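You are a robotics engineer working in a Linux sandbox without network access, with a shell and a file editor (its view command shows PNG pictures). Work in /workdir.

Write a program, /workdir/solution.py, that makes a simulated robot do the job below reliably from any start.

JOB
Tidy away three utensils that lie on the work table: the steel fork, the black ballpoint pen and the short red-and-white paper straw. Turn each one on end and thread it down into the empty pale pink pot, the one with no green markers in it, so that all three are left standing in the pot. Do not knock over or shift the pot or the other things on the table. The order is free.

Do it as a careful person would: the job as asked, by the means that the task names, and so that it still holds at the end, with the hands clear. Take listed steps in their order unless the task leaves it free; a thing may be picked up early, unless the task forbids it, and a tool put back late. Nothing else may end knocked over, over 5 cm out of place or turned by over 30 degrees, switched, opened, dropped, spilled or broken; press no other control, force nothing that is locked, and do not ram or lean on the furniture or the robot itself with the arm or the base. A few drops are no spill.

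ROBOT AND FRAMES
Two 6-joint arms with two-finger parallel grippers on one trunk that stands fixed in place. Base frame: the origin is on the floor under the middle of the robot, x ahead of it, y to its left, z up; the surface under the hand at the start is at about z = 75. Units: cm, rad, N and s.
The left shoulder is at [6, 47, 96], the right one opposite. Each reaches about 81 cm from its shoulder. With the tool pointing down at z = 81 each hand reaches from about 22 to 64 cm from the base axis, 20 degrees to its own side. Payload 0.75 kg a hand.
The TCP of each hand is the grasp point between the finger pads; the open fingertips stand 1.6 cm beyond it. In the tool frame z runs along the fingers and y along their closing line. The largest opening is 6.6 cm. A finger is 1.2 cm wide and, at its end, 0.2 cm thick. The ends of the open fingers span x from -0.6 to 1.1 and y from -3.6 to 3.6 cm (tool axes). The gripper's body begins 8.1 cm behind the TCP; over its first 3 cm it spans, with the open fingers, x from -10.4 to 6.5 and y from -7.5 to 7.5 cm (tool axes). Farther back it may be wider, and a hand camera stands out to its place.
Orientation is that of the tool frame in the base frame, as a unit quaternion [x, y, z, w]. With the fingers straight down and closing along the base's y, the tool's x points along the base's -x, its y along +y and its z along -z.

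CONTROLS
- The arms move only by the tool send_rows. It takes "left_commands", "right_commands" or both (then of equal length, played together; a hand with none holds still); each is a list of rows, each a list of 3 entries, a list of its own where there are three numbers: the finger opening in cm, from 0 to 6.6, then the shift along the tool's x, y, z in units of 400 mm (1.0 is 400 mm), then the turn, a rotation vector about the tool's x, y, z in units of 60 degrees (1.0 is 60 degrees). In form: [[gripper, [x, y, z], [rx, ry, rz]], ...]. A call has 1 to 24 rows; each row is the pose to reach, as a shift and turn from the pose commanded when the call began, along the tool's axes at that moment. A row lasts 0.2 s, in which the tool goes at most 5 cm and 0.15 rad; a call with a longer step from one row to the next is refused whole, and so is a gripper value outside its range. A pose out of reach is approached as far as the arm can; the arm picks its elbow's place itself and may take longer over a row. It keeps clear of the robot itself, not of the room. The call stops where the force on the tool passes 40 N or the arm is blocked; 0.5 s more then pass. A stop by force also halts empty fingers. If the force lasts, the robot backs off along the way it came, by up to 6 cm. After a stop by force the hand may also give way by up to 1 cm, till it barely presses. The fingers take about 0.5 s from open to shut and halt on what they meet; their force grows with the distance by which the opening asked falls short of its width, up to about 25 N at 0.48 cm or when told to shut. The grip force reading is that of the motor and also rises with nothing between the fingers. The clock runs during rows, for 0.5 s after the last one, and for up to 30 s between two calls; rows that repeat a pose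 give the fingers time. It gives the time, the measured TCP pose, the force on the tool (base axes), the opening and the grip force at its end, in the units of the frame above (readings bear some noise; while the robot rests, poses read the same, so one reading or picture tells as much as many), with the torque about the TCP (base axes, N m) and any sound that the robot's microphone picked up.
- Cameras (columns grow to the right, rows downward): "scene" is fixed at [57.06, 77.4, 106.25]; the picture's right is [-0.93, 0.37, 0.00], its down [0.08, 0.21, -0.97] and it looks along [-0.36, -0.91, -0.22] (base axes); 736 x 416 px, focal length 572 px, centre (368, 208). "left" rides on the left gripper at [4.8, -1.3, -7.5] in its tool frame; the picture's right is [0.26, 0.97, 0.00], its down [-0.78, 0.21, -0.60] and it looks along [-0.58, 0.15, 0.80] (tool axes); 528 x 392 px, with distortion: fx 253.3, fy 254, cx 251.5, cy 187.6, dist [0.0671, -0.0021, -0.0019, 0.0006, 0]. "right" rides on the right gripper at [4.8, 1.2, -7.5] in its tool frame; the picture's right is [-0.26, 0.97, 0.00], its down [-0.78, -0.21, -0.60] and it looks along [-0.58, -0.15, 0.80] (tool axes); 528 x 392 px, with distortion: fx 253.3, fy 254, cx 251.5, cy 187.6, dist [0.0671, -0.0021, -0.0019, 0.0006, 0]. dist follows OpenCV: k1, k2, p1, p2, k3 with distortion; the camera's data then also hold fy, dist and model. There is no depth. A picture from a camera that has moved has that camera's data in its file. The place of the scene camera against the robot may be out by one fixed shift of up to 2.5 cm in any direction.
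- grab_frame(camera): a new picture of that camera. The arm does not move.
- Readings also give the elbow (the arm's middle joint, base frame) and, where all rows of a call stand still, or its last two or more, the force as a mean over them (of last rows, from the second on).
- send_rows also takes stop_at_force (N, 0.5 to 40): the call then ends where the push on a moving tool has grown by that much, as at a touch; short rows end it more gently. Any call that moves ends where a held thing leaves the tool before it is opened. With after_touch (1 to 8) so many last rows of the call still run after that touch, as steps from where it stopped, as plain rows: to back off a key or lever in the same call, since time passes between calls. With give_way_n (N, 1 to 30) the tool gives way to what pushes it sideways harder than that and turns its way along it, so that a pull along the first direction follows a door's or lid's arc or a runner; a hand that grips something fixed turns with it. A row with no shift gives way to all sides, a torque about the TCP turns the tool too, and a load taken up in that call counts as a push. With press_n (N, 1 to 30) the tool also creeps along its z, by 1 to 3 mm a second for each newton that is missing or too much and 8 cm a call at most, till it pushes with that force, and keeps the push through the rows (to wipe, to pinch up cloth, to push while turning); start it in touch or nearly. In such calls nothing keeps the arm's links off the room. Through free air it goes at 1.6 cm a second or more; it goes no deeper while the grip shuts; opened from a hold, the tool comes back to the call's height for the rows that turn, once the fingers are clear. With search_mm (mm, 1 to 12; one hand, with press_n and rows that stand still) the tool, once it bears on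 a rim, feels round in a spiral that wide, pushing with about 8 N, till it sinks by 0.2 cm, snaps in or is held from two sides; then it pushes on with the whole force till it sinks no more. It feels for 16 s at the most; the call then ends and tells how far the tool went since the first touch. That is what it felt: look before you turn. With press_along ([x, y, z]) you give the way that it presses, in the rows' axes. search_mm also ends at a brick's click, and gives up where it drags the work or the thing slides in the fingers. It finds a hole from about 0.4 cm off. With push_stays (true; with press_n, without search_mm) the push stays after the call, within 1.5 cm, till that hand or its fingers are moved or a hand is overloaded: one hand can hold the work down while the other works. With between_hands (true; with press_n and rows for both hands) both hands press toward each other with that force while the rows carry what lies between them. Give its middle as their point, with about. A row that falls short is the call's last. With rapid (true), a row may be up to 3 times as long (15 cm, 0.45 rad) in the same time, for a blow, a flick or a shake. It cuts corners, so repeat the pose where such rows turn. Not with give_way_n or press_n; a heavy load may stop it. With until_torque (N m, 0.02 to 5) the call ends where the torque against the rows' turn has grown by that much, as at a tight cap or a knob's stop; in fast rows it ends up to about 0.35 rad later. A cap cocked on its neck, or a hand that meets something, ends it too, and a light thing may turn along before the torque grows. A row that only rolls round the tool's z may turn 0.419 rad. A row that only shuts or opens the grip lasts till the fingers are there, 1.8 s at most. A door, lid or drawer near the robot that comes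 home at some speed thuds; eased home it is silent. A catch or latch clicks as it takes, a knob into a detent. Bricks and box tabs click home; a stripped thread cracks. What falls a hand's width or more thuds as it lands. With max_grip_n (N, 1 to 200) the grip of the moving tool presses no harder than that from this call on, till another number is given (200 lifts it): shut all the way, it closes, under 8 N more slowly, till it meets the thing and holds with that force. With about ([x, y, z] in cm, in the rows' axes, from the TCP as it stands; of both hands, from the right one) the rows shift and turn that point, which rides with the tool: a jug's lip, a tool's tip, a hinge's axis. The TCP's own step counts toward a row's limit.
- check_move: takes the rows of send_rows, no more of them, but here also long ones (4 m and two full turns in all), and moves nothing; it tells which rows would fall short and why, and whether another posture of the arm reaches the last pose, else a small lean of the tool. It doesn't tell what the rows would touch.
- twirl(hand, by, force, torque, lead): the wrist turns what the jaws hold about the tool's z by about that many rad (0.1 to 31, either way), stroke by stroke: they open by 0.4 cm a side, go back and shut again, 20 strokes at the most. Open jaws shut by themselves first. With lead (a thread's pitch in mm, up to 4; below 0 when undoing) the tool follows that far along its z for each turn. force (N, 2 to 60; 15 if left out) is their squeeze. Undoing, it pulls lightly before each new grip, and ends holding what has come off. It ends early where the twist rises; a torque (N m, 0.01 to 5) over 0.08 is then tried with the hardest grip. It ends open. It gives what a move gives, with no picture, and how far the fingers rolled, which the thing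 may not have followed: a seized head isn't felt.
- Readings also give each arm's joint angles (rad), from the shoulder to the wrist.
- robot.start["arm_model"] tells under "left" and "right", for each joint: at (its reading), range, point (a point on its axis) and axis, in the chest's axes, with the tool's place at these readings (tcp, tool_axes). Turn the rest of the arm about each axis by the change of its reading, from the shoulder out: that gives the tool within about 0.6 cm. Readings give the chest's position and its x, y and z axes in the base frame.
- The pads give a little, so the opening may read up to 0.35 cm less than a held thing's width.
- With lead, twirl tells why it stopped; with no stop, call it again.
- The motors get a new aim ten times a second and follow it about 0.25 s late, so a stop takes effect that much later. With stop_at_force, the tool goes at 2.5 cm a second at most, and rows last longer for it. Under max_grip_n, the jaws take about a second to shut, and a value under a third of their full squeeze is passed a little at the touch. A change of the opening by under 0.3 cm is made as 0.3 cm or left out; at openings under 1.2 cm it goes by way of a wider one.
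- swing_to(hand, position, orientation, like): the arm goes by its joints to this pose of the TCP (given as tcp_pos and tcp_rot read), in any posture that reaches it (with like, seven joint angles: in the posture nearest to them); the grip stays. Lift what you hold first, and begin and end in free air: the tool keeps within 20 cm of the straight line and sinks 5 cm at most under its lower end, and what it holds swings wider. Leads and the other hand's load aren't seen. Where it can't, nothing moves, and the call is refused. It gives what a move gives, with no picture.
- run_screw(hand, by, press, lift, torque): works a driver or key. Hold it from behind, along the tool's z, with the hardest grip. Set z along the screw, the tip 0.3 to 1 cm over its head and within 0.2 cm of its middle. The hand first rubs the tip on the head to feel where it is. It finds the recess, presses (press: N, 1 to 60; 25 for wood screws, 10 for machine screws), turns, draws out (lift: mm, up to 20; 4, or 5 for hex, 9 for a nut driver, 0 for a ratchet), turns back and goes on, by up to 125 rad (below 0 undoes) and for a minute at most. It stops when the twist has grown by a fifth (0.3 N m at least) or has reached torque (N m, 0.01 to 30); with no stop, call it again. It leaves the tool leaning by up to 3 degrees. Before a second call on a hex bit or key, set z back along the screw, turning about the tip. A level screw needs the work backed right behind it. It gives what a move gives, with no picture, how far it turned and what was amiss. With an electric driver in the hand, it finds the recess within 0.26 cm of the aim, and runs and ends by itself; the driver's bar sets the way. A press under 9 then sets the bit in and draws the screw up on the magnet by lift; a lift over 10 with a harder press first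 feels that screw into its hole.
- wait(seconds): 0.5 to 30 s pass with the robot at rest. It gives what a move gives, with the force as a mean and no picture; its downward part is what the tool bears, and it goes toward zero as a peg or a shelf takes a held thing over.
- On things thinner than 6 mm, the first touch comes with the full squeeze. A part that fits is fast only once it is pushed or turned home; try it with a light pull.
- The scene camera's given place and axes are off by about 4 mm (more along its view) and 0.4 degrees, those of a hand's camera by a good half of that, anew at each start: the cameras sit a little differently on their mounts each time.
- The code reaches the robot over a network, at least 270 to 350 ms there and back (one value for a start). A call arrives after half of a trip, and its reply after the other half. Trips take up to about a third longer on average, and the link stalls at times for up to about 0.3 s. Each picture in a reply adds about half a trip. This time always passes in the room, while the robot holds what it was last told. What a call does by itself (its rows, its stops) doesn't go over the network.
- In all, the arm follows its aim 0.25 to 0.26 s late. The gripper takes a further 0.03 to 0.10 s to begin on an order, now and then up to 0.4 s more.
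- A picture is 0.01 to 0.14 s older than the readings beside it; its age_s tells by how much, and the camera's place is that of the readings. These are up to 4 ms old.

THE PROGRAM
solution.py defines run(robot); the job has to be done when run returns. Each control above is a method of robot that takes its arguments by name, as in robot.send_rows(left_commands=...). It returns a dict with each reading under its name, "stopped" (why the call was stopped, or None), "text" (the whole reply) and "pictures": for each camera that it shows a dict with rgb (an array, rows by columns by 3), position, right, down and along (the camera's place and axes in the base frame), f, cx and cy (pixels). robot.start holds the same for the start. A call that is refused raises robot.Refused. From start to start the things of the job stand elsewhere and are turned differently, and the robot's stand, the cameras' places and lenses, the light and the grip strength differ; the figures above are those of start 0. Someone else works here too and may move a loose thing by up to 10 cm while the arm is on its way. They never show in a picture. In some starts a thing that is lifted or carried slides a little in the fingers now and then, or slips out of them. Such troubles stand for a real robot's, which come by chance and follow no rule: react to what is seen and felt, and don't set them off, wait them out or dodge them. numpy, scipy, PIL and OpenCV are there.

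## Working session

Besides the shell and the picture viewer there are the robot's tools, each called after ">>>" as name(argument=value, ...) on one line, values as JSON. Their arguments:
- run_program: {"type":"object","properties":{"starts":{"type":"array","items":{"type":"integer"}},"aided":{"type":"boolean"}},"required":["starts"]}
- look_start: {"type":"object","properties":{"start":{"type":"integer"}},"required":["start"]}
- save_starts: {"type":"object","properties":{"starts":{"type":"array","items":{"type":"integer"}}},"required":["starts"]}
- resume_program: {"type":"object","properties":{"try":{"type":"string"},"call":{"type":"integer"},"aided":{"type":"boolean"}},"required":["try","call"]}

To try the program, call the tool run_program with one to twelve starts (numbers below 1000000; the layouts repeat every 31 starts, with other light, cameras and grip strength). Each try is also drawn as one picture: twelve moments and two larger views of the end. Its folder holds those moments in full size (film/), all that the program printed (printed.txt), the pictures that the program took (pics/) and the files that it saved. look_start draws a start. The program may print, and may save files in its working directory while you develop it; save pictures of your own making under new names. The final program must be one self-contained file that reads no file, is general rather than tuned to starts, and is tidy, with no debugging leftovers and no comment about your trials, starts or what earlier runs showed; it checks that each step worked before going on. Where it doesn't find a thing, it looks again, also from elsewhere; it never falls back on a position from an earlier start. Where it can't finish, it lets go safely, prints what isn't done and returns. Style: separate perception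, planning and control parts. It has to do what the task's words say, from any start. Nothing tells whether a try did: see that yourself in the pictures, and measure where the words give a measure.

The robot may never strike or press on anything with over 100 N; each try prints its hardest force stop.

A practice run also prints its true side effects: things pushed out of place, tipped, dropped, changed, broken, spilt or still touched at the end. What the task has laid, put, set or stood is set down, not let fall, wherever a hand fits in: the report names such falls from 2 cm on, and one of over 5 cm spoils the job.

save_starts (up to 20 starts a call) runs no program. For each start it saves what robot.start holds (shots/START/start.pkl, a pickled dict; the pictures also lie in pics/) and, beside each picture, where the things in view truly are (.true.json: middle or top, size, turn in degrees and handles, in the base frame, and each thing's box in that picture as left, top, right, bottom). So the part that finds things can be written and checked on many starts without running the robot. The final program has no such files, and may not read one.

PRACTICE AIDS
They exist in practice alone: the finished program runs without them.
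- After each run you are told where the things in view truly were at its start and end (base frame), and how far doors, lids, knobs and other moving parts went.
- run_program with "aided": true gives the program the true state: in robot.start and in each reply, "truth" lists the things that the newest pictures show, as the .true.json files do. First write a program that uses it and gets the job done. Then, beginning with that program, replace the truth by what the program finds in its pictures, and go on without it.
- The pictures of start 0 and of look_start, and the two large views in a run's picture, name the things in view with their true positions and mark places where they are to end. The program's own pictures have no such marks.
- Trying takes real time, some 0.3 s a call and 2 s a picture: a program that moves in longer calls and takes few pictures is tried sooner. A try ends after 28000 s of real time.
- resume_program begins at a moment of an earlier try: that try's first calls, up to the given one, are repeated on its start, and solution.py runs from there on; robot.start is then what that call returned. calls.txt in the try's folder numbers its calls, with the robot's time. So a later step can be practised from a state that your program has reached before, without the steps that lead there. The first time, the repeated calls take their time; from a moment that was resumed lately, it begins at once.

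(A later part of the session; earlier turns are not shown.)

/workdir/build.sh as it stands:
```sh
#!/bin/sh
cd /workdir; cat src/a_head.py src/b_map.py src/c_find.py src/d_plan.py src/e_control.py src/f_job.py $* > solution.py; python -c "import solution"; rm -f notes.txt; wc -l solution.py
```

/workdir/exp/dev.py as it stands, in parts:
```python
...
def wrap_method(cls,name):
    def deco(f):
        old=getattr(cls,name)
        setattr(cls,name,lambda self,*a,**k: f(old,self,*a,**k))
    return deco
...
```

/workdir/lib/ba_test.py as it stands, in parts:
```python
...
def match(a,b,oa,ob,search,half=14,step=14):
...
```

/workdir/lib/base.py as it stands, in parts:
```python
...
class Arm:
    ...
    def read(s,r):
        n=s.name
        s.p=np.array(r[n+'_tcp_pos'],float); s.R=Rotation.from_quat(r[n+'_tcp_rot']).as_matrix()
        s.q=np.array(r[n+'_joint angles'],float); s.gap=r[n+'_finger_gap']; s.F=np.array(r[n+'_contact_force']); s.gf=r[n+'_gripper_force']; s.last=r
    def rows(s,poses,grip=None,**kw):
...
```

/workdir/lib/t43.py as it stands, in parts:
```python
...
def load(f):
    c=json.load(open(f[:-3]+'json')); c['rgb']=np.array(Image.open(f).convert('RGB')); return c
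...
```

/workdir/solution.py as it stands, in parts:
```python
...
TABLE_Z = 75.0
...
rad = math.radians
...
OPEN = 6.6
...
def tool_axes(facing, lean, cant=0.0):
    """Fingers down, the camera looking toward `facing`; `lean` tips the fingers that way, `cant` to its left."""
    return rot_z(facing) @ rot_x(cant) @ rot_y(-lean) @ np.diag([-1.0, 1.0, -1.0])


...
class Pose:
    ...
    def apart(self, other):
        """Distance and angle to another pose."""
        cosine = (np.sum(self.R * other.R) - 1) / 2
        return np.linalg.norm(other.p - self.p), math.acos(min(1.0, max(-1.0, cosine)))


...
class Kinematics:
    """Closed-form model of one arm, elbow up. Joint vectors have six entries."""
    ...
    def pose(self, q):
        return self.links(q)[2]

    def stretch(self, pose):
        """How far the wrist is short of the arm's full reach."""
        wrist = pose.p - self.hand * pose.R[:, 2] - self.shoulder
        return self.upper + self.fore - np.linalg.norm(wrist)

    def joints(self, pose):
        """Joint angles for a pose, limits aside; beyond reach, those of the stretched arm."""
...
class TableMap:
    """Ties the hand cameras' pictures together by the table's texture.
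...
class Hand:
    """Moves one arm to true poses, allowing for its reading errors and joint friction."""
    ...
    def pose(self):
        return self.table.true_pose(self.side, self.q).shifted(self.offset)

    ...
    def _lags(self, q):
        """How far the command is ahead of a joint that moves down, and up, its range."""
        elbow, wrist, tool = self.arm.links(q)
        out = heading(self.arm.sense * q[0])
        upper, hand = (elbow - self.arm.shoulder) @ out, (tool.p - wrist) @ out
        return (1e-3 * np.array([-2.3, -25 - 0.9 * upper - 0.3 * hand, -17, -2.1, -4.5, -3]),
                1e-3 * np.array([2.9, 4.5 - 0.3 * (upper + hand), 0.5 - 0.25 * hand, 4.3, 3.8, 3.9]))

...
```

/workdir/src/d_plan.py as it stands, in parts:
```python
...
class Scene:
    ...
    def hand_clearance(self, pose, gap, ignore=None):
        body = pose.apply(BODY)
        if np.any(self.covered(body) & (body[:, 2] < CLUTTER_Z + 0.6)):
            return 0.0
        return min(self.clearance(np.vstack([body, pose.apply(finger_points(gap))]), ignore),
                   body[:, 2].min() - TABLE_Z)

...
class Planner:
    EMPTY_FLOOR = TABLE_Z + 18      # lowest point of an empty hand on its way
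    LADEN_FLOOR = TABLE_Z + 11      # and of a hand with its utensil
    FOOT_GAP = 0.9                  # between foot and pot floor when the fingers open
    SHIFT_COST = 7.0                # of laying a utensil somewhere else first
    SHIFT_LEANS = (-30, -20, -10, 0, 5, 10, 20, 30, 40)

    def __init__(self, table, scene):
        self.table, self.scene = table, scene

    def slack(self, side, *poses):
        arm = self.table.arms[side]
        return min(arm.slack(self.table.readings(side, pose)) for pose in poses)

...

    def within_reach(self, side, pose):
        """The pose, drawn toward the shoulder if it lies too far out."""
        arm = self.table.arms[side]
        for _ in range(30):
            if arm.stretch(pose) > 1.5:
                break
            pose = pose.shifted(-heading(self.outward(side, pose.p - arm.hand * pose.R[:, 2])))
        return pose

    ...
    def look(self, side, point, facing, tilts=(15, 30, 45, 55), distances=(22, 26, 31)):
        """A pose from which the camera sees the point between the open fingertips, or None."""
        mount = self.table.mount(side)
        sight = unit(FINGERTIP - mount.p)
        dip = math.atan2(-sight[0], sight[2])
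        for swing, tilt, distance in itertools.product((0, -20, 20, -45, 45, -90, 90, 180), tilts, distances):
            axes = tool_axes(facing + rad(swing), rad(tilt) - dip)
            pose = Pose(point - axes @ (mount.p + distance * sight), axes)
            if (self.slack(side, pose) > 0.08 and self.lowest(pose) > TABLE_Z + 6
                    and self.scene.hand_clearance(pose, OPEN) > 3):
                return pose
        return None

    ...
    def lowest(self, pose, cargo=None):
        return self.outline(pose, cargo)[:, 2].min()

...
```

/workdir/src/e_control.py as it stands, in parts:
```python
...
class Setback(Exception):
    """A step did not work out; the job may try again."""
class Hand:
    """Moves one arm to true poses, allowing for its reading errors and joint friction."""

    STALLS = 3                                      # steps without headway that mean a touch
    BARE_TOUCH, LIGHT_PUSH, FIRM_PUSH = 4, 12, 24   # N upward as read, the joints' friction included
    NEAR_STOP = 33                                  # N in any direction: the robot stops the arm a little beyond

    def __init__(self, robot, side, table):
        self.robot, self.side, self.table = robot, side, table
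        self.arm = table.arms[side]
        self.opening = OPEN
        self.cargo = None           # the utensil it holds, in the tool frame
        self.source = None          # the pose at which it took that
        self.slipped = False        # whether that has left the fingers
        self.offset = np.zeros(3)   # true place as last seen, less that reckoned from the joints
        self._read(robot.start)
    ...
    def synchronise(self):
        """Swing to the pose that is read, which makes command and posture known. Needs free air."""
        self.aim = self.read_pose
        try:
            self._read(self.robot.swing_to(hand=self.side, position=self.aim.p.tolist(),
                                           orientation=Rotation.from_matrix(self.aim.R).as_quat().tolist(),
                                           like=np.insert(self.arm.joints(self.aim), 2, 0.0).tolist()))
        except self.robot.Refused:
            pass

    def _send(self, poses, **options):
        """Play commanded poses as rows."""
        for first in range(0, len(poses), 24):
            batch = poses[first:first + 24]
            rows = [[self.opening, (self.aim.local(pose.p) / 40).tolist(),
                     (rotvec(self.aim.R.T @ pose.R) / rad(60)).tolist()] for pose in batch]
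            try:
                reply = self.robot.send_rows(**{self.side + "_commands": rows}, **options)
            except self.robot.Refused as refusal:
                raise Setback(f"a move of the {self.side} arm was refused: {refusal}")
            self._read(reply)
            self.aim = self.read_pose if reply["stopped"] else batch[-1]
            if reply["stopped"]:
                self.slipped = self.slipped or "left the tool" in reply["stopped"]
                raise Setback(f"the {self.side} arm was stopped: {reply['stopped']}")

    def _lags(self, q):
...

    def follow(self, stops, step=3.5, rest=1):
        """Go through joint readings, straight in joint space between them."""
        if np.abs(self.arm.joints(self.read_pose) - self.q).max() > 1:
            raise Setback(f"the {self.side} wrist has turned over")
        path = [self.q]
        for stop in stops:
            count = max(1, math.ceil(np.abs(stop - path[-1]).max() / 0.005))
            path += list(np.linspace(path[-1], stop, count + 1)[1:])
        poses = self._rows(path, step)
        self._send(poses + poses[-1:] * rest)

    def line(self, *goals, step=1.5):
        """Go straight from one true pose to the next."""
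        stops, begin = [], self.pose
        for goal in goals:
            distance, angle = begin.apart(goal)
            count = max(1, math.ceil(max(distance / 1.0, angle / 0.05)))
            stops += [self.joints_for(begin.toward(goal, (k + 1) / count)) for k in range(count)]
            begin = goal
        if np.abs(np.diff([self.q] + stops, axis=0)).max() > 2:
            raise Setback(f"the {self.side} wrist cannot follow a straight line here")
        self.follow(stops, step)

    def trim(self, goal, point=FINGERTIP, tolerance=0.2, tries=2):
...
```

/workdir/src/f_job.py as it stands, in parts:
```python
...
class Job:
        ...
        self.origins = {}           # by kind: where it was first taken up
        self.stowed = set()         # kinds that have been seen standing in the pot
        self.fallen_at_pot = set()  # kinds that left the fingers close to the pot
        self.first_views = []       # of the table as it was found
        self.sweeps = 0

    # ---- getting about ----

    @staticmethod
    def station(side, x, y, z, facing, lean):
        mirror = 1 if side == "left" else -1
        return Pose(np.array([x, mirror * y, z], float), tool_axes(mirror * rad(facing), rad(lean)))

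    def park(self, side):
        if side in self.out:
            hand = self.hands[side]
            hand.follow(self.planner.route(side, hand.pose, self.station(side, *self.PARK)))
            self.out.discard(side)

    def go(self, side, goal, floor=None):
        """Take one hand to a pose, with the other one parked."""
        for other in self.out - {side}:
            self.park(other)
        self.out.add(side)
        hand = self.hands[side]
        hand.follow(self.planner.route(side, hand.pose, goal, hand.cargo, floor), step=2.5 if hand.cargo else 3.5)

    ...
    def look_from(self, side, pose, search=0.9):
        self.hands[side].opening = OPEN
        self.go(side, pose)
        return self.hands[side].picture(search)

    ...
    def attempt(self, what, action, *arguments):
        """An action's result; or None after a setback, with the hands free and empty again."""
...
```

>>> run_program(starts=[628])

```text
start 628: the program ran to its end; ended at 918 s after 371 calls; force stops 1, the hardest at 40 N; side effects: none; picture: runs/076_start628/film.png
truly, at the start (base frame, cm): fork middle [45.1, -13.5, 75.8], turned 0.0 degrees; pot top [24.3, 2.6, 75.7], turned 100.0 degrees; ballpoint pen middle [37.0, 16.1, 75.4], turned 41.0 degrees; paper straw middle [58.7, 4.9, 75.6], turned 48.0 degrees; pen pot middle [24.3, 2.6, 79.4], turned 100.0 degrees; used glove middle [54.1, 19.8, 76.4]; scent menu middle [57.0, 19.7, 75.1], turned -88.0 degrees; metal sheet middle [58.3, 12.4, 75.0], turned -89.0 degrees; record card middle [54.8, -8.6, 75.1], turned -88.0 degrees; instruction card middle [58.5, 6.3, 75.2], turned -90.0 degrees; scent menu middle [59.0, 7.0, 75.1], turned -91.0 degrees
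truly, at the end (base frame, cm): fork middle [23.4, 5.0, 83.0], turned -83.0 degrees; pot top [24.3, 2.6, 75.7], turned 100.0 degrees; ballpoint pen middle [25.9, 3.4, 82.3], turned 2.0 degrees; paper straw middle [25.8, 2.4, 80.5], turned -179.0 degrees
truly, parts that move: dial turns from 0 (shut) to 355 (open) degrees: 0 at the start, 0 to 0 on the way, 0 at the end; kitchen scale tare button slides from 0 (shut) to 2 (open) mm: -0 at the start, -0 to -0 on the way, -0 at the end; spray button slides from 0 (shut) to 4 (open) mm: -0 at the start, -0 to -0 on the way, -0 at the end
straw: the left arm was stopped: stopped in row 21 (left hand): the force on the tool passed its limit at 40 N (the readings are from after the stop); the commanded pose is now the measured one
straw: the empty pot was not found
straw: it was not found where a hand can take it
straw: it was not found where a hand can take it
pen: the fingers came down on something
All three stand in the pot.
```

```bash
cd /workdir && cp keep/solution_v9.py solution.py; grep -E "lying|grasp|feel|STOPPED|MOVED|presence|touch|closed" runs/076_start628/notes.txt | cut -c1-170 | head -50; python - <<'EOF'
import pickle,numpy as np,re
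np.set_printoptions(suppress=True,linewidth=200,precision=3)
S=pickle.load(open('runs/076_start628/sends.pkl','rb'))
for e in S:
    if e['n']==37:
        print(e['n'],e['side'],'q0',e['q0'],'q1',e['q1'],'F',e['F'],'p',e['p']); print(e['cmd'][[0,5,10,15,18,19,20,21,23]]); print(e['text'][:700])
print({e['side']:e['errors'] for e in S})
EOF
```

```text
 35   lying straw [1.   1.   0.38] [58.01  5.73] None
 35   lying pen [0.95 0.94 0.78] [36.02 16.68] None
 35   lying fork [0.63 0.48 0.47] [ 44.26 -12.72] None
 37 send_rows STOPPED stopped in row 21 (left hand): the force on the tool passed its limit at 40 N (the readings are from after the stop); the commanded pose is now the 
 70   lying straw [0.93 0.93 0.36] [57.93  5.69] None
 70   lying pen [0.96 0.93 0.57] [35.96 16.81] None
 70   lying fork [0.65 0.52 0.51] [ 44.28 -12.73] None
113   lying straw [1.01 1.01] [58.15  5.8 ] None
113   lying pen [0.98 0.97 0.66] [36.15 16.72] None
113   lying fork [0.65 0.54 0.5 ] [ 44.28 -12.73] None
123   lying straw [] None None
170   lying straw [0.86 0.86] [58.35  6.1 ] None
170   lying pen [0.99 0.96 0.59] [36.11 16.62] None
170   lying fork [0.63 0.53 0.5 ] [ 44.36 -12.75] None
178   lying straw [] None None
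221   lying straw [0.68 0.68] [58.26  6.  ] None
221   lying pen [0.98 0.97 0.52] [36.25 16.4 ] None
221   lying fork [0.7  0.52 0.49] [ 44.16 -12.93] None
231   lying straw [0.99 0.99 0.75] [58.22  5.97] None
231 grasp straw  right lean 35 cant 0 skew -0 cost 8.1
234   presence 0.83
244   feel 0:0.73/5 0:0.56/6 0:0.42/4 0:0.29/6 1:0.23/4 0:0.11/5 0:0.06/6 1:-0.04/6 2:0.04/8 3:-0.00/7 |F| 9
245   touch [-0.15 -0.13 -0.18 -0.01 -0.09 -0.16  0.    0.01  0.  ] ease [0.16 0.12 0.15] F [-8.2, -7.7, 4.0] miss [0.46 0.34 0.24]
246   closed 0.68
263   lying pen [1.   1.   0.73] [35.87 16.75] None
263 grasp pen  left lean 35 cant 0 skew -0 cost 2.6
270   presence 1.00
307   feel 0:4.51/5 0:4.39/5 0:4.23/5 0:4.11/5 0:3.91/4 0:3.82/5 0:3.60/6 0:3.48/5 0:3.34/6 0:3.20/6 0:3.05/5 0:2.94/5 0:2.72/6 0:2.64/4 0:2.46/4 0:2.38/5 0:2.11/5 0:1.96
308   touch [-0.18 -0.11 -0.19 -0.19 -0.13 -0.15 -0.15 -0.12 -0.16 -0.19 -0.13 -0.18 -0.11 -0.17 -0.12 -0.19 -0.19 -0.14 -0.16 -0.15 -0.15 -0.14 -0.17 -0.13 -0.11 -0.13 -
312   lying pen [1.   1.   0.63] [36.1  16.54] None
312 grasp pen  left lean 35 cant 0 skew 0 cost 2.7
316   presence 1.00
324   feel 0:0.47/5 0:0.40/6 0:0.24/5 0:0.10/6 0:-0.04/5 1:-0.05/8 2:-0.04/9 3:-0.04/11 |F| 16
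326   touch [-0.07 -0.15 -0.15 -0.14  0.   -0.01 -0.01  0.02] back [0.01 0.   0.  ] F [-5.5, 3.3, 3.6] miss [ 0.28 -0.19 -0.  ]
327   closed 0.75
342   lying fork [0.76 0.5 ] [ 44.19 -12.92] None
342 grasp fork  right lean 40 cant 0 skew -0 cost 10.5
345   presence 0.68
355   feel 0:0.78/6 0:0.61/6 0:0.53/7 0:0.38/6 0:0.15/6 0:0.11/6 0:-0.11/7 1:-0.07/9 2:-0.11/10 3:-0.09/14 |F| 19
358   touch [-0.15 -0.11 -0.12 -0.18 -0.11 -0.18 -0.01 -0.01 -0.01 -0.    0.01] back [-0.01 -0.02 -0.  ] F [-0.6, -1.1, 2.5] miss [ 0.19  0.47 -0.1 ]
359   closed 0.75
37 left q0 [-0.14  -0.464  2.014  0.126  1.517 -0.241] q1 [ 1.187  0.906  0.515  0.141  2.065 -0.066] F [-7.6 16.2 -7.7] p [22.51 -0.46 95.69]Traceback (most recent call last):
  File "<stdin>", line 6, in <module>
IndexError: index 21 is out of bounds for axis 0 with size 21
```

```bash
cd /workdir && python - <<'EOF'
import pickle,numpy as np,re
np.set_printoptions(suppress=True,linewidth=200,precision=3)
S=pickle.load(open('runs/076_start628/sends.pkl','rb'))
for e in S:
    if e['n']==37:
        print(e['cmd'][[0,5,10,15,18,19,20]]); print(e['text'][:330])
    if 264<=e['n']<=273 or 313<=e['n']<=317:
        print(e['n0'],e['n'],'rows',len(e['cmd']),'q0',e['q0'],'aim0',e['aim0']); print('     cmd last',e['cmd'][-1],'q1',e['q1'],'p',e['p'],'F',e['F'],'off',e['offset'])
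        if e['n']==271: print(e['cmd']); print(e['text'][:300])
print({e['side']:e['errors'] for e in S})
st=pickle.load(open('runs/076_start628/start.pkl','rb')); print(st['arm_model']['left']['range'])
EOF
sed -n 263,272p runs/076_start628/calls.txt | tr '\n' ';'; grep -E "^(1[12][0-9]|17[0-9]) " runs/076_start628/notes.txt | cut -c1-120
```

```text
[[-0.052 -0.384  1.92   0.131  1.549 -0.222]
 [ 0.382  0.009  1.517  0.135  1.694 -0.167]
 [ 0.741  0.335  1.183  0.138  1.813 -0.122]
 [ 1.06   0.625  0.887  0.14   1.919 -0.081]
 [ 1.19   0.875  0.519  0.142  2.077 -0.063]
 [ 1.19   0.893  0.484  0.142  2.094 -0.063]
 [ 1.19   0.893  0.484  0.142  2.094 -0.063]]
clock: 89.6
left_tcp_pos: [22.51, -0.46, 95.69]
left_tcp_rot: [0.594, 0.783, 0.034, -0.18]
left_contact_force: [-7.6, 16.2, -7.7]
left_torque: [-0.37, -0.17, 0.08]
left_finger_gap: 6.6
left_gripper_force: 0.0
left_joint angles: [1.187, 0.906, 0.0, 0.515, 0.141, 2.065, -0.066]
left_elbow: [16.19, 21.71, 109.8]
right_tcp_pos: [27.
263 264 rows 12 q0 [ 0.4    0.082  1.955 -0.103  1.051 -1.682] aim0 [ 0.732  0.313  1.756 -0.055  0.989 -1.648]
     cmd last [ 0.466  0.61   1.672  0.761  1.092 -2.355] q1 [ 0.086  0.391  1.902  0.663  1.119 -2.379] p [41.55 32.87 85.26] F [3.6 0.2 5.6] off [ 0.188 -0.132 -0.031]
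264 266 rows 31 q0 [ 0.086  0.391  1.902  0.663  1.119 -2.379] aim0 [ 0.466  0.61   1.672  0.761  1.092 -2.355]
     cmd last [ 0.466  0.643  1.666  0.773  1.064 -2.378] q1 [ 0.082  0.426  1.915  0.674  1.084 -2.407] p [41.43 33.04 83.55] F [-11.6   1.8   3.6] off [ 0.188 -0.132 -0.031]
266 268 rows 25 q0 [ 0.082  0.426  1.915  0.674  1.084 -2.407] aim0 [ 0.466  0.643  1.666  0.773  1.064 -2.378]
     cmd last [ 0.847  0.862  1.433  0.867  1.04  -2.354] q1 [ 0.517  0.637  1.799  0.845  0.977 -2.433] p [35.51 15.99 78.13] F [-9.   5.5  5.4] off [ 0.188 -0.132 -0.031]
268 269 rows 24 q0 [ 0.517  0.637  1.799  0.845  0.977 -2.433] aim0 [ 0.847  0.862  1.433  0.867  1.04  -2.354]
     cmd last [ 0.51   0.871  1.317  0.77   1.123 -2.303] q1 [ 0.147  0.639  1.644  0.705  1.094 -2.379] p [47.28 29.25 80.72] F [-15.9   2.2   3.2] off [ 0.188 -0.132 -0.031]
270 273 rows 54 q0 [ 0.147  0.639  1.644  0.705  1.094 -2.379] aim0 [ 0.51   0.871  1.317  0.77   1.123 -2.303]
     cmd last [ 0.465  0.681  1.661  0.782  1.029 -2.408] q1 [ 0.079  0.466  1.908  0.686  1.047 -2.442] p [42.   33.15 82.1 ] F [ 0.  -0.4  4.9] off [ 0.132 -0.13  -0.024]
312 313 rows 7 q0 [ 0.73   0.304  1.78  -0.047  0.983 -1.653] aim0 [ 0.732  0.299  1.78  -0.055  0.981 -1.644]
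     cmd last [ 0.464  0.618  1.655  0.758  1.1   -2.351] q1 [ 0.468  0.621  1.669  0.75   1.098 -2.344] p [39.08 16.72 81.35] F [-10.4   4.3   4.5] off [ 0.166 -0.093 -0.043]
313 314 rows 3 q0 [ 0.468  0.621  1.669  0.75   1.098 -2.344] aim0 [ 0.464  0.618  1.655  0.758  1.1   -2.351]
     cmd last [ 0.463  0.652  1.647  0.769  1.064 -2.379] q1 [ 0.466  0.658  1.658  0.759  1.065 -2.37 ] p [39.57 16.61 79.88] F [-13.3   6.    5.7] off [ 0.166 -0.093 -0.043]
314 315 rows 3 q0 [ 0.466  0.658  1.658  0.759  1.065 -2.37 ] aim0 [ 0.463  0.652  1.647  0.769  1.064 -2.379]
     cmd last [ 0.463  0.615  1.663  0.775  1.072 -2.386] q1 [ 0.464  0.658  1.658  0.77   1.072 -2.382] p [39.55 16.57 80.03] F [13.6 -8.  -8.9] off [ 0.166 -0.093 -0.043]
316 317 rows 7 q0 [ 0.464  0.658  1.658  0.77   1.072 -2.382] aim0 [ 0.463  0.615  1.663  0.775  1.072 -2.386]
     cmd last [ 0.467  0.689  1.646  0.779  1.036 -2.404] q1 [ 0.466  0.696  1.658  0.777  1.037 -2.407] p [39.52 16.64 78.17] F [-11.4   6.7   5.2] off [ 0.175 -0.159  0.   ]
{'left': array([ 0.028,  0.009, -0.   , -0.124,  0.064,  0.096, -0.026, -0.187,  0.131,  0.189,  0.012, -0.099, -0.002,  0.005, -0.   ]), 'right': array([ 0.014,  0.004,  0.002, -0.013,  0.003, -0.009,  0.026,  0.188,  0.178, -0.044, -0.001, -0.22 ,  0.004,  0.004, -0.   ])}
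[[-3.05433, 3.05433], [-1.81514, 1.22173], [0.0, 0.0], [0.03491, 3.10669], [-3.05433, 3.05433], [-1.8326, 2.19911], [-3.05433, 3.05433]]
263 691.4 s grab_frame;264 696.5 s send_rows;265 702.2 s send_rows;266 704.7 s send_rows;267 710.3 s send_rows;268 711.5 s send_rows;269 717.3 s send_rows;270 717.8 s grab_frame;271 723.8 s send_rows;272 729.4 s send_rows;113   lying straw [1.01 1.01] [58.15  5.8 ] None
113   lying pen [0.98 0.97 0.66] [36.15 16.72] None
113   lying fork [0.65 0.54 0.5 ] [ 44.28 -12.73] None
113   pot [0.91 0.49 0.45] [23.75  3.  ] None
117   pot [] None None
119   pot [0.7] [23.75  3.1 ] None
123   lying straw [] None None
128   pot [] None None
170   lying straw [0.86 0.86] [58.35  6.1 ] None
170   lying pen [0.99 0.96 0.59] [36.11 16.62] None
170   lying fork [0.63 0.53 0.5 ] [ 44.36 -12.75] None
170   pot [0.55 0.52 0.47] [ 66.29 -12.8 ] None
174   pot [] None None
176   pot [0.68] [23.71  3.05] None
178   lying straw [] None None
```

```bash
cd /workdir && python - <<'EOF'
import pickle,numpy as np,re
np.set_printoptions(suppress=True,linewidth=200,precision=3)
S=pickle.load(open('runs/076_start628/sends.pkl','rb'))
prev={'left':0,'right':0}; shown=0
for e in S:
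    d=np.abs(e['cmd'][-1]-e['q1']).max()
    if d>0.07 and e['n']<264:
        print(e['n0'],e['n'],e['side'],'rows',len(e['cmd']),'d',e['cmd'][-1]-e['q1'])
        if prev[e['side']]<=0.07 and shown<2:
            shown+=1; print('  q0',e['q0'],'aim0',e['aim0']); print(e['cmd'][::3]); print('  q1',e['q1']); print('\n'.join(l for l in e['text'].split('\n') if not re.match(r'(left|right|chest)[_ ]',l)))
    prev[e['side']]=d
import collections
c=collections.Counter(re.sub(r'[-\d.]+','#',l) for e in S for l in e['text'].split('\n') if not re.match(r'(left|right|chest)[_ ]|clock',l))
for k,v in c.items(): print(v,k[:300])
EOF
```

```text
87 88 left rows 8 d [-0.003 -0.034 -0.096  0.015 -0.01  -0.016]
  q0 [1.047 0.887 0.257 0.298 1.991 1.052] aim0 [1.05  0.9   0.208 0.3   2.013 1.056]
[[1.046 0.716 0.517 0.286 1.853 1.024]
 [0.935 0.61  0.767 0.142 1.632 0.636]
 [0.885 0.786 0.478 0.076 1.714 0.455]]
  q1 [0.888 0.82  0.574 0.061 1.724 0.471]
clock: 216.0
stops so far: 1, the hardest at 40 N
89 90 left rows 12 d [-0.01  -0.088 -0.029  0.031 -0.048 -0.024]
91 92 left rows 14 d [-0.014 -0.073  0.011  0.016 -0.094 -0.003]
96 97 left rows 14 d [-0.098 -0.036  0.071  0.114 -0.096 -0.109]
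  q0 [0.548 0.265 1.499 0.312 1.309 1.869] aim0 [0.533 0.224 1.474 0.379 1.263 1.819]
[[ 0.523  0.203  1.516  0.303  1.321  1.794]
 [ 0.353  0.037  1.637  0.26   1.369  1.299]
 [ 0.169 -0.143  1.768  0.212  1.421  0.764]
 [-0.021 -0.329  1.903  0.163  1.475  0.21 ]
 [-0.177 -0.481  2.015  0.123  1.52  -0.245]]
  q1 [-0.079 -0.445  1.944  0.009  1.616 -0.136]
clock: 240.2
stops so far: 1, the hardest at 40 N
103 104 right rows 8 d [-0.146 -0.063  0.123 -0.252 -0.235 -0.571]
105 106 right rows 18 d [-0.33  -0.408  0.812 -0.356 -0.379 -2.006]
107 109 right rows 37 d [-0.489 -0.806  1.232 -0.689 -1.077 -1.859]
110 112 right rows 34 d [-0.695 -0.562  0.995  0.007 -0.878  1.952]
113 115 right rows 40 d [-1.2   -1.266  1.742  0.013 -0.53   2.165]
115 116 left rows 21 d [ 0.261  0.329 -0.544  0.03   0.15  -0.011]
117 118 left rows 12 d [ 0.244  0.159 -0.2    0.03  -0.042 -0.049]
119 120 left rows 19 d [ 0.535  0.03   0.146  0.025 -0.196  0.232]
120 122 right rows 46 d [ 0.921  1.223 -1.795  0.464 -0.022 -2.287]
123 125 right rows 48 d [-0.284 -0.294 -0.163  0.004  0.429 -0.926]
125 127 left rows 30 d [ 0.264  0.325 -0.539  0.027  0.149 -0.002]
128 129 left rows 12 d [ 0.243  0.156 -0.197  0.03  -0.042 -0.046]
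130 131 left rows 23 d [ 0.258  0.197 -0.178  0.033 -0.068 -0.041]
132 133 left rows 20 d [ 0.532  0.032  0.147  0.03  -0.194  0.234]
133 135 right rows 29 d [ 0.756 -0.677  0.783 -0.054 -0.137 -1.026]
136 137 right rows 3 d [ 0.775 -0.735  0.836 -0.049 -0.137 -0.996]
139 140 left rows 12 d [ 0.426  0.129  0.039  0.077 -0.175  0.121]
141 142 left rows 16 d [ 0.332  0.184 -0.124  0.057 -0.107  0.011]
143 144 left rows 15 d [ 0.283  0.27  -0.391  0.048  0.059  0.019]
145 146 left rows 11 d [ 0.304  0.256 -0.348  0.038  0.031  0.019]
147 148 left rows 17 d [ 0.331  0.203 -0.195  0.051 -0.032  0.039]
149 150 left rows 18 d [ 0.36   0.168 -0.043 -0.015 -0.153  0.132]
151 153 left rows 38 d [ 0.365  0.177 -0.112  0.056 -0.107  0.036]
154 155 left rows 19 d [ 0.535  0.034  0.144  0.027 -0.189  0.233]
171 173 left rows 30 d [ 0.26   0.333 -0.553  0.029  0.157 -0.005]
174 175 left rows 12 d [ 0.244  0.159 -0.203  0.029 -0.039 -0.043]
176 177 left rows 16 d [ 0.302  0.357 -0.608  0.052  0.185 -0.033]
178 179 left rows 23 d [ 0.261  0.327 -0.547  0.029  0.153 -0.009]
180 181 left rows 12 d [ 0.242  0.158 -0.2    0.03  -0.039 -0.044]
182 183 left rows 23 d [ 0.254  0.197 -0.178  0.033 -0.068 -0.042]
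184 185 left rows 20 d [ 0.536  0.032  0.146  0.028 -0.195  0.24 ]
190 191 left rows 11 d [ 0.426  0.093  0.055  0.075 -0.156  0.13 ]
192 193 left rows 17 d [ 0.361  0.163 -0.072  0.067 -0.122  0.049]
194 195 left rows 17 d [ 0.304  0.224 -0.274  0.046 -0.012  0.019]
196 197 left rows 11 d [ 0.324  0.223 -0.269  0.04  -0.008  0.036]
198 199 left rows 18 d [ 0.349  0.187 -0.164  0.055 -0.037  0.06 ]
200 201 left rows 19 d [ 0.402  0.143 -0.018 -0.038 -0.136  0.169]
202 204 left rows 38 d [ 0.381  0.151 -0.079  0.055 -0.113  0.056]
205 206 left rows 19 d [ 0.533  0.031  0.144  0.026 -0.191  0.233]
222 224 left rows 30 d [ 0.261  0.335 -0.557  0.028  0.161 -0.005]
225 226 left rows 12 d [ 0.243  0.163 -0.205  0.028 -0.038 -0.047]
227 228 left rows 19 d [ 0.535  0.028  0.146  0.028 -0.194  0.235]
260 262 left rows 27 d [ 0.332  0.231 -0.199  0.048 -0.062  0.034]
214 stops so far: #, the hardest at # N
1 stopped in row # (left hand): the force on the tool passed its limit at # N (the readings are from after the stop); the commanded pose is now the measured one
```

```bash
cd /workdir && cat > lib/t59.py <<'EOF'
import sys,pickle,numpy as np; sys.path.insert(0,'/workdir')
import solution as S
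np.set_printoptions(suppress=True,linewidth=200,precision=2)
def drifts(d):
    L=pickle.load(open(d+'/sends.pkl','rb')); start=pickle.load(open(d+'/start.pkl','rb'))
    arms={s:S.Kinematics(start,s) for s in S.SIDES}; T=S.TableMap(start,arms)
    class R: pass
    R.start=start; H={s:S.Hand(R,s,T) for s in S.SIDES}
    for e in L:
        h=H[e['side']]; a=h.arm; lead=e['cmd'][-1]-e['q1']
        e['drift']=a.pose(e['q1']+np.clip(lead,*h._lags(e['q1']))).apart(a.pose(e['cmd'][-1]))
        e['raw']=a.pose(e['q1']).apart(a.pose(e['cmd'][-1]))
        e['minq2']=e['cmd'][:,2].min(); e['lim']=min((e['cmd']-a.low).min(),(a.high-e['cmd']).min())
    return L
if __name__=='__main__':
    L=drifts(sys.argv[1])
    for e in L:
        if e['n']<107 and len(e['cmd'])>2: print(e['n'],e['side'][0],'%.2f %.3f'%e['drift'],'q2 %.2f'%e['minq2'],'lim %.2f'%e['lim'],end=' | ' if e['drift'][0]<0.6 else ' <<<\n')
    print()
    late=np.array([e['drift']+(len(e['cmd']),) for e in L if e['n']>310 or 231<e['n']<258])
    print('long',np.percentile(late[late[:,2]>4][:,:2]*[1,100],[50,90,100],axis=0).T,'short',np.percentile(late[late[:,2]<=4][:,:2]*[1,100],[50,90,100],axis=0).T)
    for e in L:
        if e['n'] in (84,86,102,104): print(e['n'],e['side'],e['q0'],'\n',e['cmd'][::2],'\n q1',e['q1'],e['p'])
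EOF
python lib/t59.py runs/076_start628; sed -n 76,88p runs/076_start628/calls.txt | tr '\n' ';'
```

```text
3 l 0.08 0.002 q2 1.39 lim 0.57 | 4 r 0.10 0.004 q2 1.26 lim 0.56 | 5 l 0.01 0.001 q2 1.80 lim 0.47 | 7 l 0.05 0.002 q2 1.43 lim 0.40 | 9 l 0.19 0.003 q2 0.57 lim 0.33 | 11 l 0.10 0.005 q2 0.73 lim 0.44 | 13 l 0.05 0.003 q2 0.79 lim 0.61 | 15 l 0.07 0.003 q2 1.18 lim 0.67 | 18 l 0.00 0.002 q2 1.45 lim 0.78 | 20 l 0.05 0.003 q2 1.49 lim 0.68 | 21 r 0.01 0.001 q2 1.80 lim 0.47 | 23 r 0.00 0.003 q2 1.43 lim 0.39 | 25 r 0.00 0.000 q2 0.61 lim 0.29 | 27 r 0.09 0.005 q2 0.74 lim 0.39 | 29 r 0.13 0.003 q2 0.78 lim 0.55 | 31 r 0.12 0.005 q2 1.18 lim 0.62 | 34 r 0.04 0.002 q2 1.46 lim 0.84 | 36 r 0.14 0.006 q2 1.50 lim 0.62 | 37 l 0.57 0.012 q2 0.48 lim 0.11 | 38 l 0.54 0.018 q2 0.67 lim 0.21 | 40 l 0.03 0.001 q2 0.80 lim 0.27 | 42 l 0.03 0.001 q2 1.40 lim 0.43 | 44 l 0.11 0.003 q2 0.87 lim 0.43 | 46 l 0.03 0.002 q2 0.82 lim 0.48 | 48 l 0.11 0.002 q2 0.86 lim 0.61 | 50 l 0.09 0.003 q2 1.12 lim 0.49 | 53 l 0.00 0.005 q2 1.33 lim 0.60 | 55 l 0.06 0.001 q2 1.39 lim 0.68 | 56 r 0.05 0.002 q2 1.63 lim 0.46 | 58 r 0.19 0.002 q2 1.40 lim 0.37 | 60 r 0.05 0.009 q2 0.87 lim 0.37 | 62 r 0.28 0.014 q2 0.83 lim 0.43 | 64 r 0.68 0.011 q2 0.85 lim 0.55 <<<
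66 r 0.43 0.014 q2 1.12 lim 0.60 | 69 r 0.00 0.005 q2 1.33 lim 0.70 | 71 r 0.42 0.015 q2 1.39 lim 0.62 | 72 l 0.00 0.000 q2 0.66 lim 0.38 | 74 l 0.16 0.006 q2 0.72 lim 0.46 | 75 r 0.67 0.010 q2 0.80 lim 0.46 <<<
77 r 0.47 0.015 q2 0.76 lim 0.49 | 78 l 0.06 0.002 q2 0.69 lim 0.42 | 82 l 0.17 0.002 q2 0.69 lim 0.46 | 84 l 0.01 0.001 q2 1.39 lim 0.49 | 86 l 0.07 0.006 q2 0.20 lim 0.17 | 88 l 2.73 0.088 q2 0.48 lim 0.35 <<<
90 l 2.62 0.105 q2 0.64 lim 0.48 <<<
92 l 1.97 0.117 q2 1.07 lim 0.52 <<<
95 l 1.55 0.085 q2 1.47 lim 0.94 <<<
97 l 1.59 0.113 q2 1.52 lim 0.68 <<<
98 r 0.20 0.008 q2 1.86 lim 0.49 | 100 r 0.28 0.016 q2 1.39 lim 0.43 | 102 r 0.19 0.019 q2 0.22 lim 0.12 | 104 r 13.22 0.433 q2 0.47 lim 0.25 <<<
106 r 23.64 1.569 q2 0.37 lim 0.20 <<<

long [[0.07 0.12 0.25]
 [0.33 0.57 0.94]] short [[0.06 0.19 0.37]
 [0.3  0.51 0.63]]
84 left [ 0.3  -0.2   1.88  0.22  1.64  0.24] 
 [[ 0.37 -0.14  1.8   0.24  1.65  0.3 ]
 [ 0.51 -0.02  1.65  0.29  1.67  0.45]
 [ 0.65  0.1   1.51  0.34  1.69  0.6 ]
 [ 0.76  0.2   1.39  0.38  1.71  0.71]] 
 q1 [0.76 0.21 1.41 0.38 1.71 0.71] [ 29.    15.3  104.66]
86 left [0.76 0.21 1.41 0.38 1.71 0.71] 
 [[0.81 0.29 1.26 0.36 1.73 0.77]
 [0.92 0.46 0.99 0.32 1.77 0.89]
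 [1.03 0.62 0.72 0.29 1.81 1.  ]
 [1.05 0.9  0.2  0.31 2.03 1.07]
 [1.05 0.9  0.21 0.3  2.01 1.06]] 
 q1 [1.05 0.89 0.26 0.3  1.99 1.05] [ 28.44  -2.54 103.55]
102 right [0.76 0.23 1.4  0.28 1.77 0.8 ] 
 [[0.82 0.3  1.26 0.26 1.79 0.86]
 [0.93 0.46 1.   0.22 1.83 0.98]
 [1.04 0.62 0.74 0.18 1.86 1.1 ]
 [1.06 0.89 0.22 0.19 2.08 1.17]
 [1.06 0.9  0.22 0.19 2.07 1.16]] 
 q1 [1.05 0.92 0.21 0.21 2.07 1.16] [ 29.14   1.01 102.73]
104 right [1.05 0.92 0.21 0.21 2.07 1.16] 
 [[ 1.06  0.74  0.47  0.2   1.94  1.13]
 [ 0.98  0.61  0.73  0.09  1.75  0.86]
 [ 0.91  0.6   0.77 -0.02  1.65  0.6 ]
 [ 0.9   0.79  0.48 -0.04  1.77  0.56]] 
 q1 [1.04 0.85 0.36 0.22 2.   1.13] [ 29.16   0.76 102.31]
76 186.4 s grab_frame;77 191.7 s send_rows;78 196.4 s send_rows;79 196.9 s grab_frame;80 198.8 s send_rows;81 199.9 s swing_to;82 203.8 s send_rows;83 204.4 s grab_frame;84 207.4 s send_rows;85 207.9 s grab_frame;86 211.2 s send_rows;87 211.6 s grab_frame;88 216.0 s send_rows;
```

```bash
cd /workdir && python - <<'EOF'
def edit(p,pairs):
    s=open(p).read()
    for old,new in pairs:
        assert s.count(old)==1,old
        s=s.replace(old,new)
    open(p,'w').write(s)
edit('src/e_control.py',[
("""the robot stops the arm a little beyond
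""","""the robot stops the arm a little beyond
    FREE_DRIFT, TOUCH_DRIFT = 0.8, 2.5              # cm off the command: in free air, and where it may touch
"""),
('''        """Swing to the pose that is read, which makes command and posture known. Needs free air."""
        self.aim = self.read_pose
        try:
''','''        """Swing to the commanded pose, which makes command and posture known. Needs free air."""
        try:
'''),
("""        except self.robot.Refused:
            pass

    def _send(self, poses, **options):
        \"\"\"Play commanded poses as rows.\"\"\"
""","""        except self.robot.Refused:
            self.aim = self.read_pose

    def _send(self, poses, drift=TOUCH_DRIFT, **options):
        \"\"\"Play commanded poses as rows, and see that the arm keeps up with them.\"\"\"
"""),
("""            self.aim = self.read_pose if reply["stopped"] else batch[-1]
            if reply["stopped"]:
                self.slipped = self.slipped or "left the tool" in reply["stopped"]
                raise Setback(f"the {self.side} arm was stopped: {reply['stopped']}")
""","""            self.aim = batch[-1]
            fault = reply["stopped"] or (self._drift() > drift and "off its command")
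            if fault:
                self.aim = self.read_pose
                self.slipped = self.slipped or "left the tool" in fault
                raise Setback(f"the {self.side} arm did not finish its move: {fault}")

    def _drift(self):
        \"\"\"How far the hand is off its command beyond what friction explains; a turn counts at 25 cm.\"\"\"
        lead = np.clip(self.arm.joints(self.aim) - self.q, *self._lags(self.q))
        distance, angle = self.arm.pose(self.q + lead).apart(self.aim)
        return max(distance, 25 * angle)
"""),
("def follow(self, stops, step=3.5, rest=1):","def follow(self, stops, step=3.5, drift=FREE_DRIFT):"),
("self._send(poses + poses[-1:] * rest)","self._send(poses + poses[-1:], drift=drift)"),
("        self.follow(stops, step)\n","        self.follow(stops, step, self.TOUCH_DRIFT)\n"),
])
edit('src/f_job.py',[
('''    @staticmethod
    def station(side, x, y, z, facing, lean):
        mirror = 1 if side == "left" else -1
        return Pose(np.array([x, mirror * y, z], float), tool_axes(mirror * rad(facing), rad(lean)))
''','''    def station(self, side, x, y, z, facing, lean):
        mirror = 1 if side == "left" else -1
        pose = Pose(np.array([x, mirror * y, z], float), tool_axes(mirror * rad(facing), rad(lean)))
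        return self.planner.within_reach(side, pose, spare=0.7)
'''),
('''        self.hands[side].opening = OPEN
        self.go(side, pose)
''','''        """A view from a pose, or from where the hand has got to on its way there."""
        self.hands[side].opening = OPEN
        self.attempt("looking", self.go, side, pose)
'''),
])
edit('src/d_plan.py',[
("def within_reach(self, side, pose):","def within_reach(self, side, pose, spare=1.5):"),
("if arm.stretch(pose) > 1.5:","if arm.stretch(pose) > spare:"),
("""            if (self.slack(side, pose) > 0.08 and self.lowest(pose) > TABLE_Z + 6
                    and self.scene.hand_clearance(pose, OPEN) > 3):""",
"""            if (self.slack(side, pose) > 0.08 and self.table.arms[side].stretch(pose) > 1.0
                    and self.lowest(pose) > TABLE_Z + 6 and self.scene.hand_clearance(pose, OPEN) > 3):"""),
])
EOF
grep -n "rest=" src/e_control.py src/f_job.py; ./build.sh; cat > lib/t60.py <<'EOF'
import sys,pickle,numpy as np; sys.path.insert(0,'/workdir')
import solution as S
np.set_printoptions(suppress=True,linewidth=200,precision=2)
class R: start=pickle.load(open('runs/076_start628/start.pkl','rb'))
J=S.Job(R); a=J.table.arms['left']
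print('q2->stretch',[(q,round(float(a.stretch(a.pose(np.array([0,0.5,q,0,1,0])))),2)) for q in (0.1,0.2,0.3,0.42,0.5,0.55,0.6,0.7)])
for side in S.SIDES:
  for dx,dy in J.SURVEY_SHIFTS:
    P=[J.station(side,x+dx,y+dy,*r) for x,y,*r in J.SURVEY]
    print(side,(dx,dy),'slack',np.array([J.planner.slack(side,p) for p in P]),'moved',np.array([np.hypot(p.p[0]-x-dx,abs(p.p[1]*(1 if side=='left' else -1)-y-dy)) for p,(x,y,*r) in zip(P,J.SURVEY)]))
EOF
python lib/t60.py
```

```text
1876 solution.py
q2->stretch [(0.1, 0.07), (0.2, 0.0), (0.3, 0.08), (0.42, 0.38), (0.5, 0.7), (0.55, 0.95), (0.6, 1.23), (0.7, 1.92)]
left (0, 0) slack [0.48 0.41 0.19 0.31 0.53 0.84 0.83] moved [0. 0. 0. 0. 0. 0. 0.]
left (5, 7) slack [0.45 0.36 0.37 0.41 0.54 0.6  0.75] moved [0. 0. 0. 0. 0. 0. 0.]
left (-3, -5) slack [0.49 0.42 0.23 0.2  0.5  0.92 0.87] moved [0. 0. 3. 1. 0. 0. 0.]
right (0, 0) slack [0.48 0.41 0.19 0.31 0.53 0.84 0.83] moved [0. 0. 0. 0. 0. 0. 0.]
right (5, 7) slack [0.45 0.36 0.37 0.41 0.54 0.6  0.75] moved [0. 0. 0. 0. 0. 0. 0.]
right (-3, -5) slack [0.49 0.42 0.22 0.2  0.5  0.92 0.87] moved [0. 0. 3. 1. 0. 0. 0.]
```

```bash
cd /workdir && python - <<'EOF'
def edit(p,pairs):
    s=open(p).read()
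    for old,new in pairs:
        assert s.count(old)==1,old
        s=s.replace(old,new)
    open(p,'w').write(s)
edit('src/d_plan.py',[
("    SHIFT_COST = 7.0 ","    SPARE_REACH = 1.0               # for a look: near a straight elbow, friction reads as a large force\n    SHIFT_COST = 7.0 "),
("stretch(pose) > 1.0\n","stretch(pose) > self.SPARE_REACH\n"),
])
edit('src/f_job.py',[("spare=0.7)","Planner.SPARE_REACH)")])
EOF
cat > exp/drift.py <<'EOF'


# ---- drift per batch ----
DRIFTS=[]; LIMIT_NOW=[None]
@wrap_method(Hand,'_send')
def _(old,self,poses,drift=Hand.TOUCH_DRIFT,**k):
    LIMIT_NOW[0]=drift; return old(self,poses,drift=drift,**k)
@wrap_method(Hand,'_drift')
def _(old,self):
    d=old(self); DRIFTS.append((SPY[0].n,self.side,LIMIT_NOW[0],d,bool(self.cargo),self.q[2])); pickle.dump(DRIFTS,open('drifts.pkl','wb')); return d
EOF
./build.sh exp/dev.py exp/drift.py
```

```text
1985 solution.py
```

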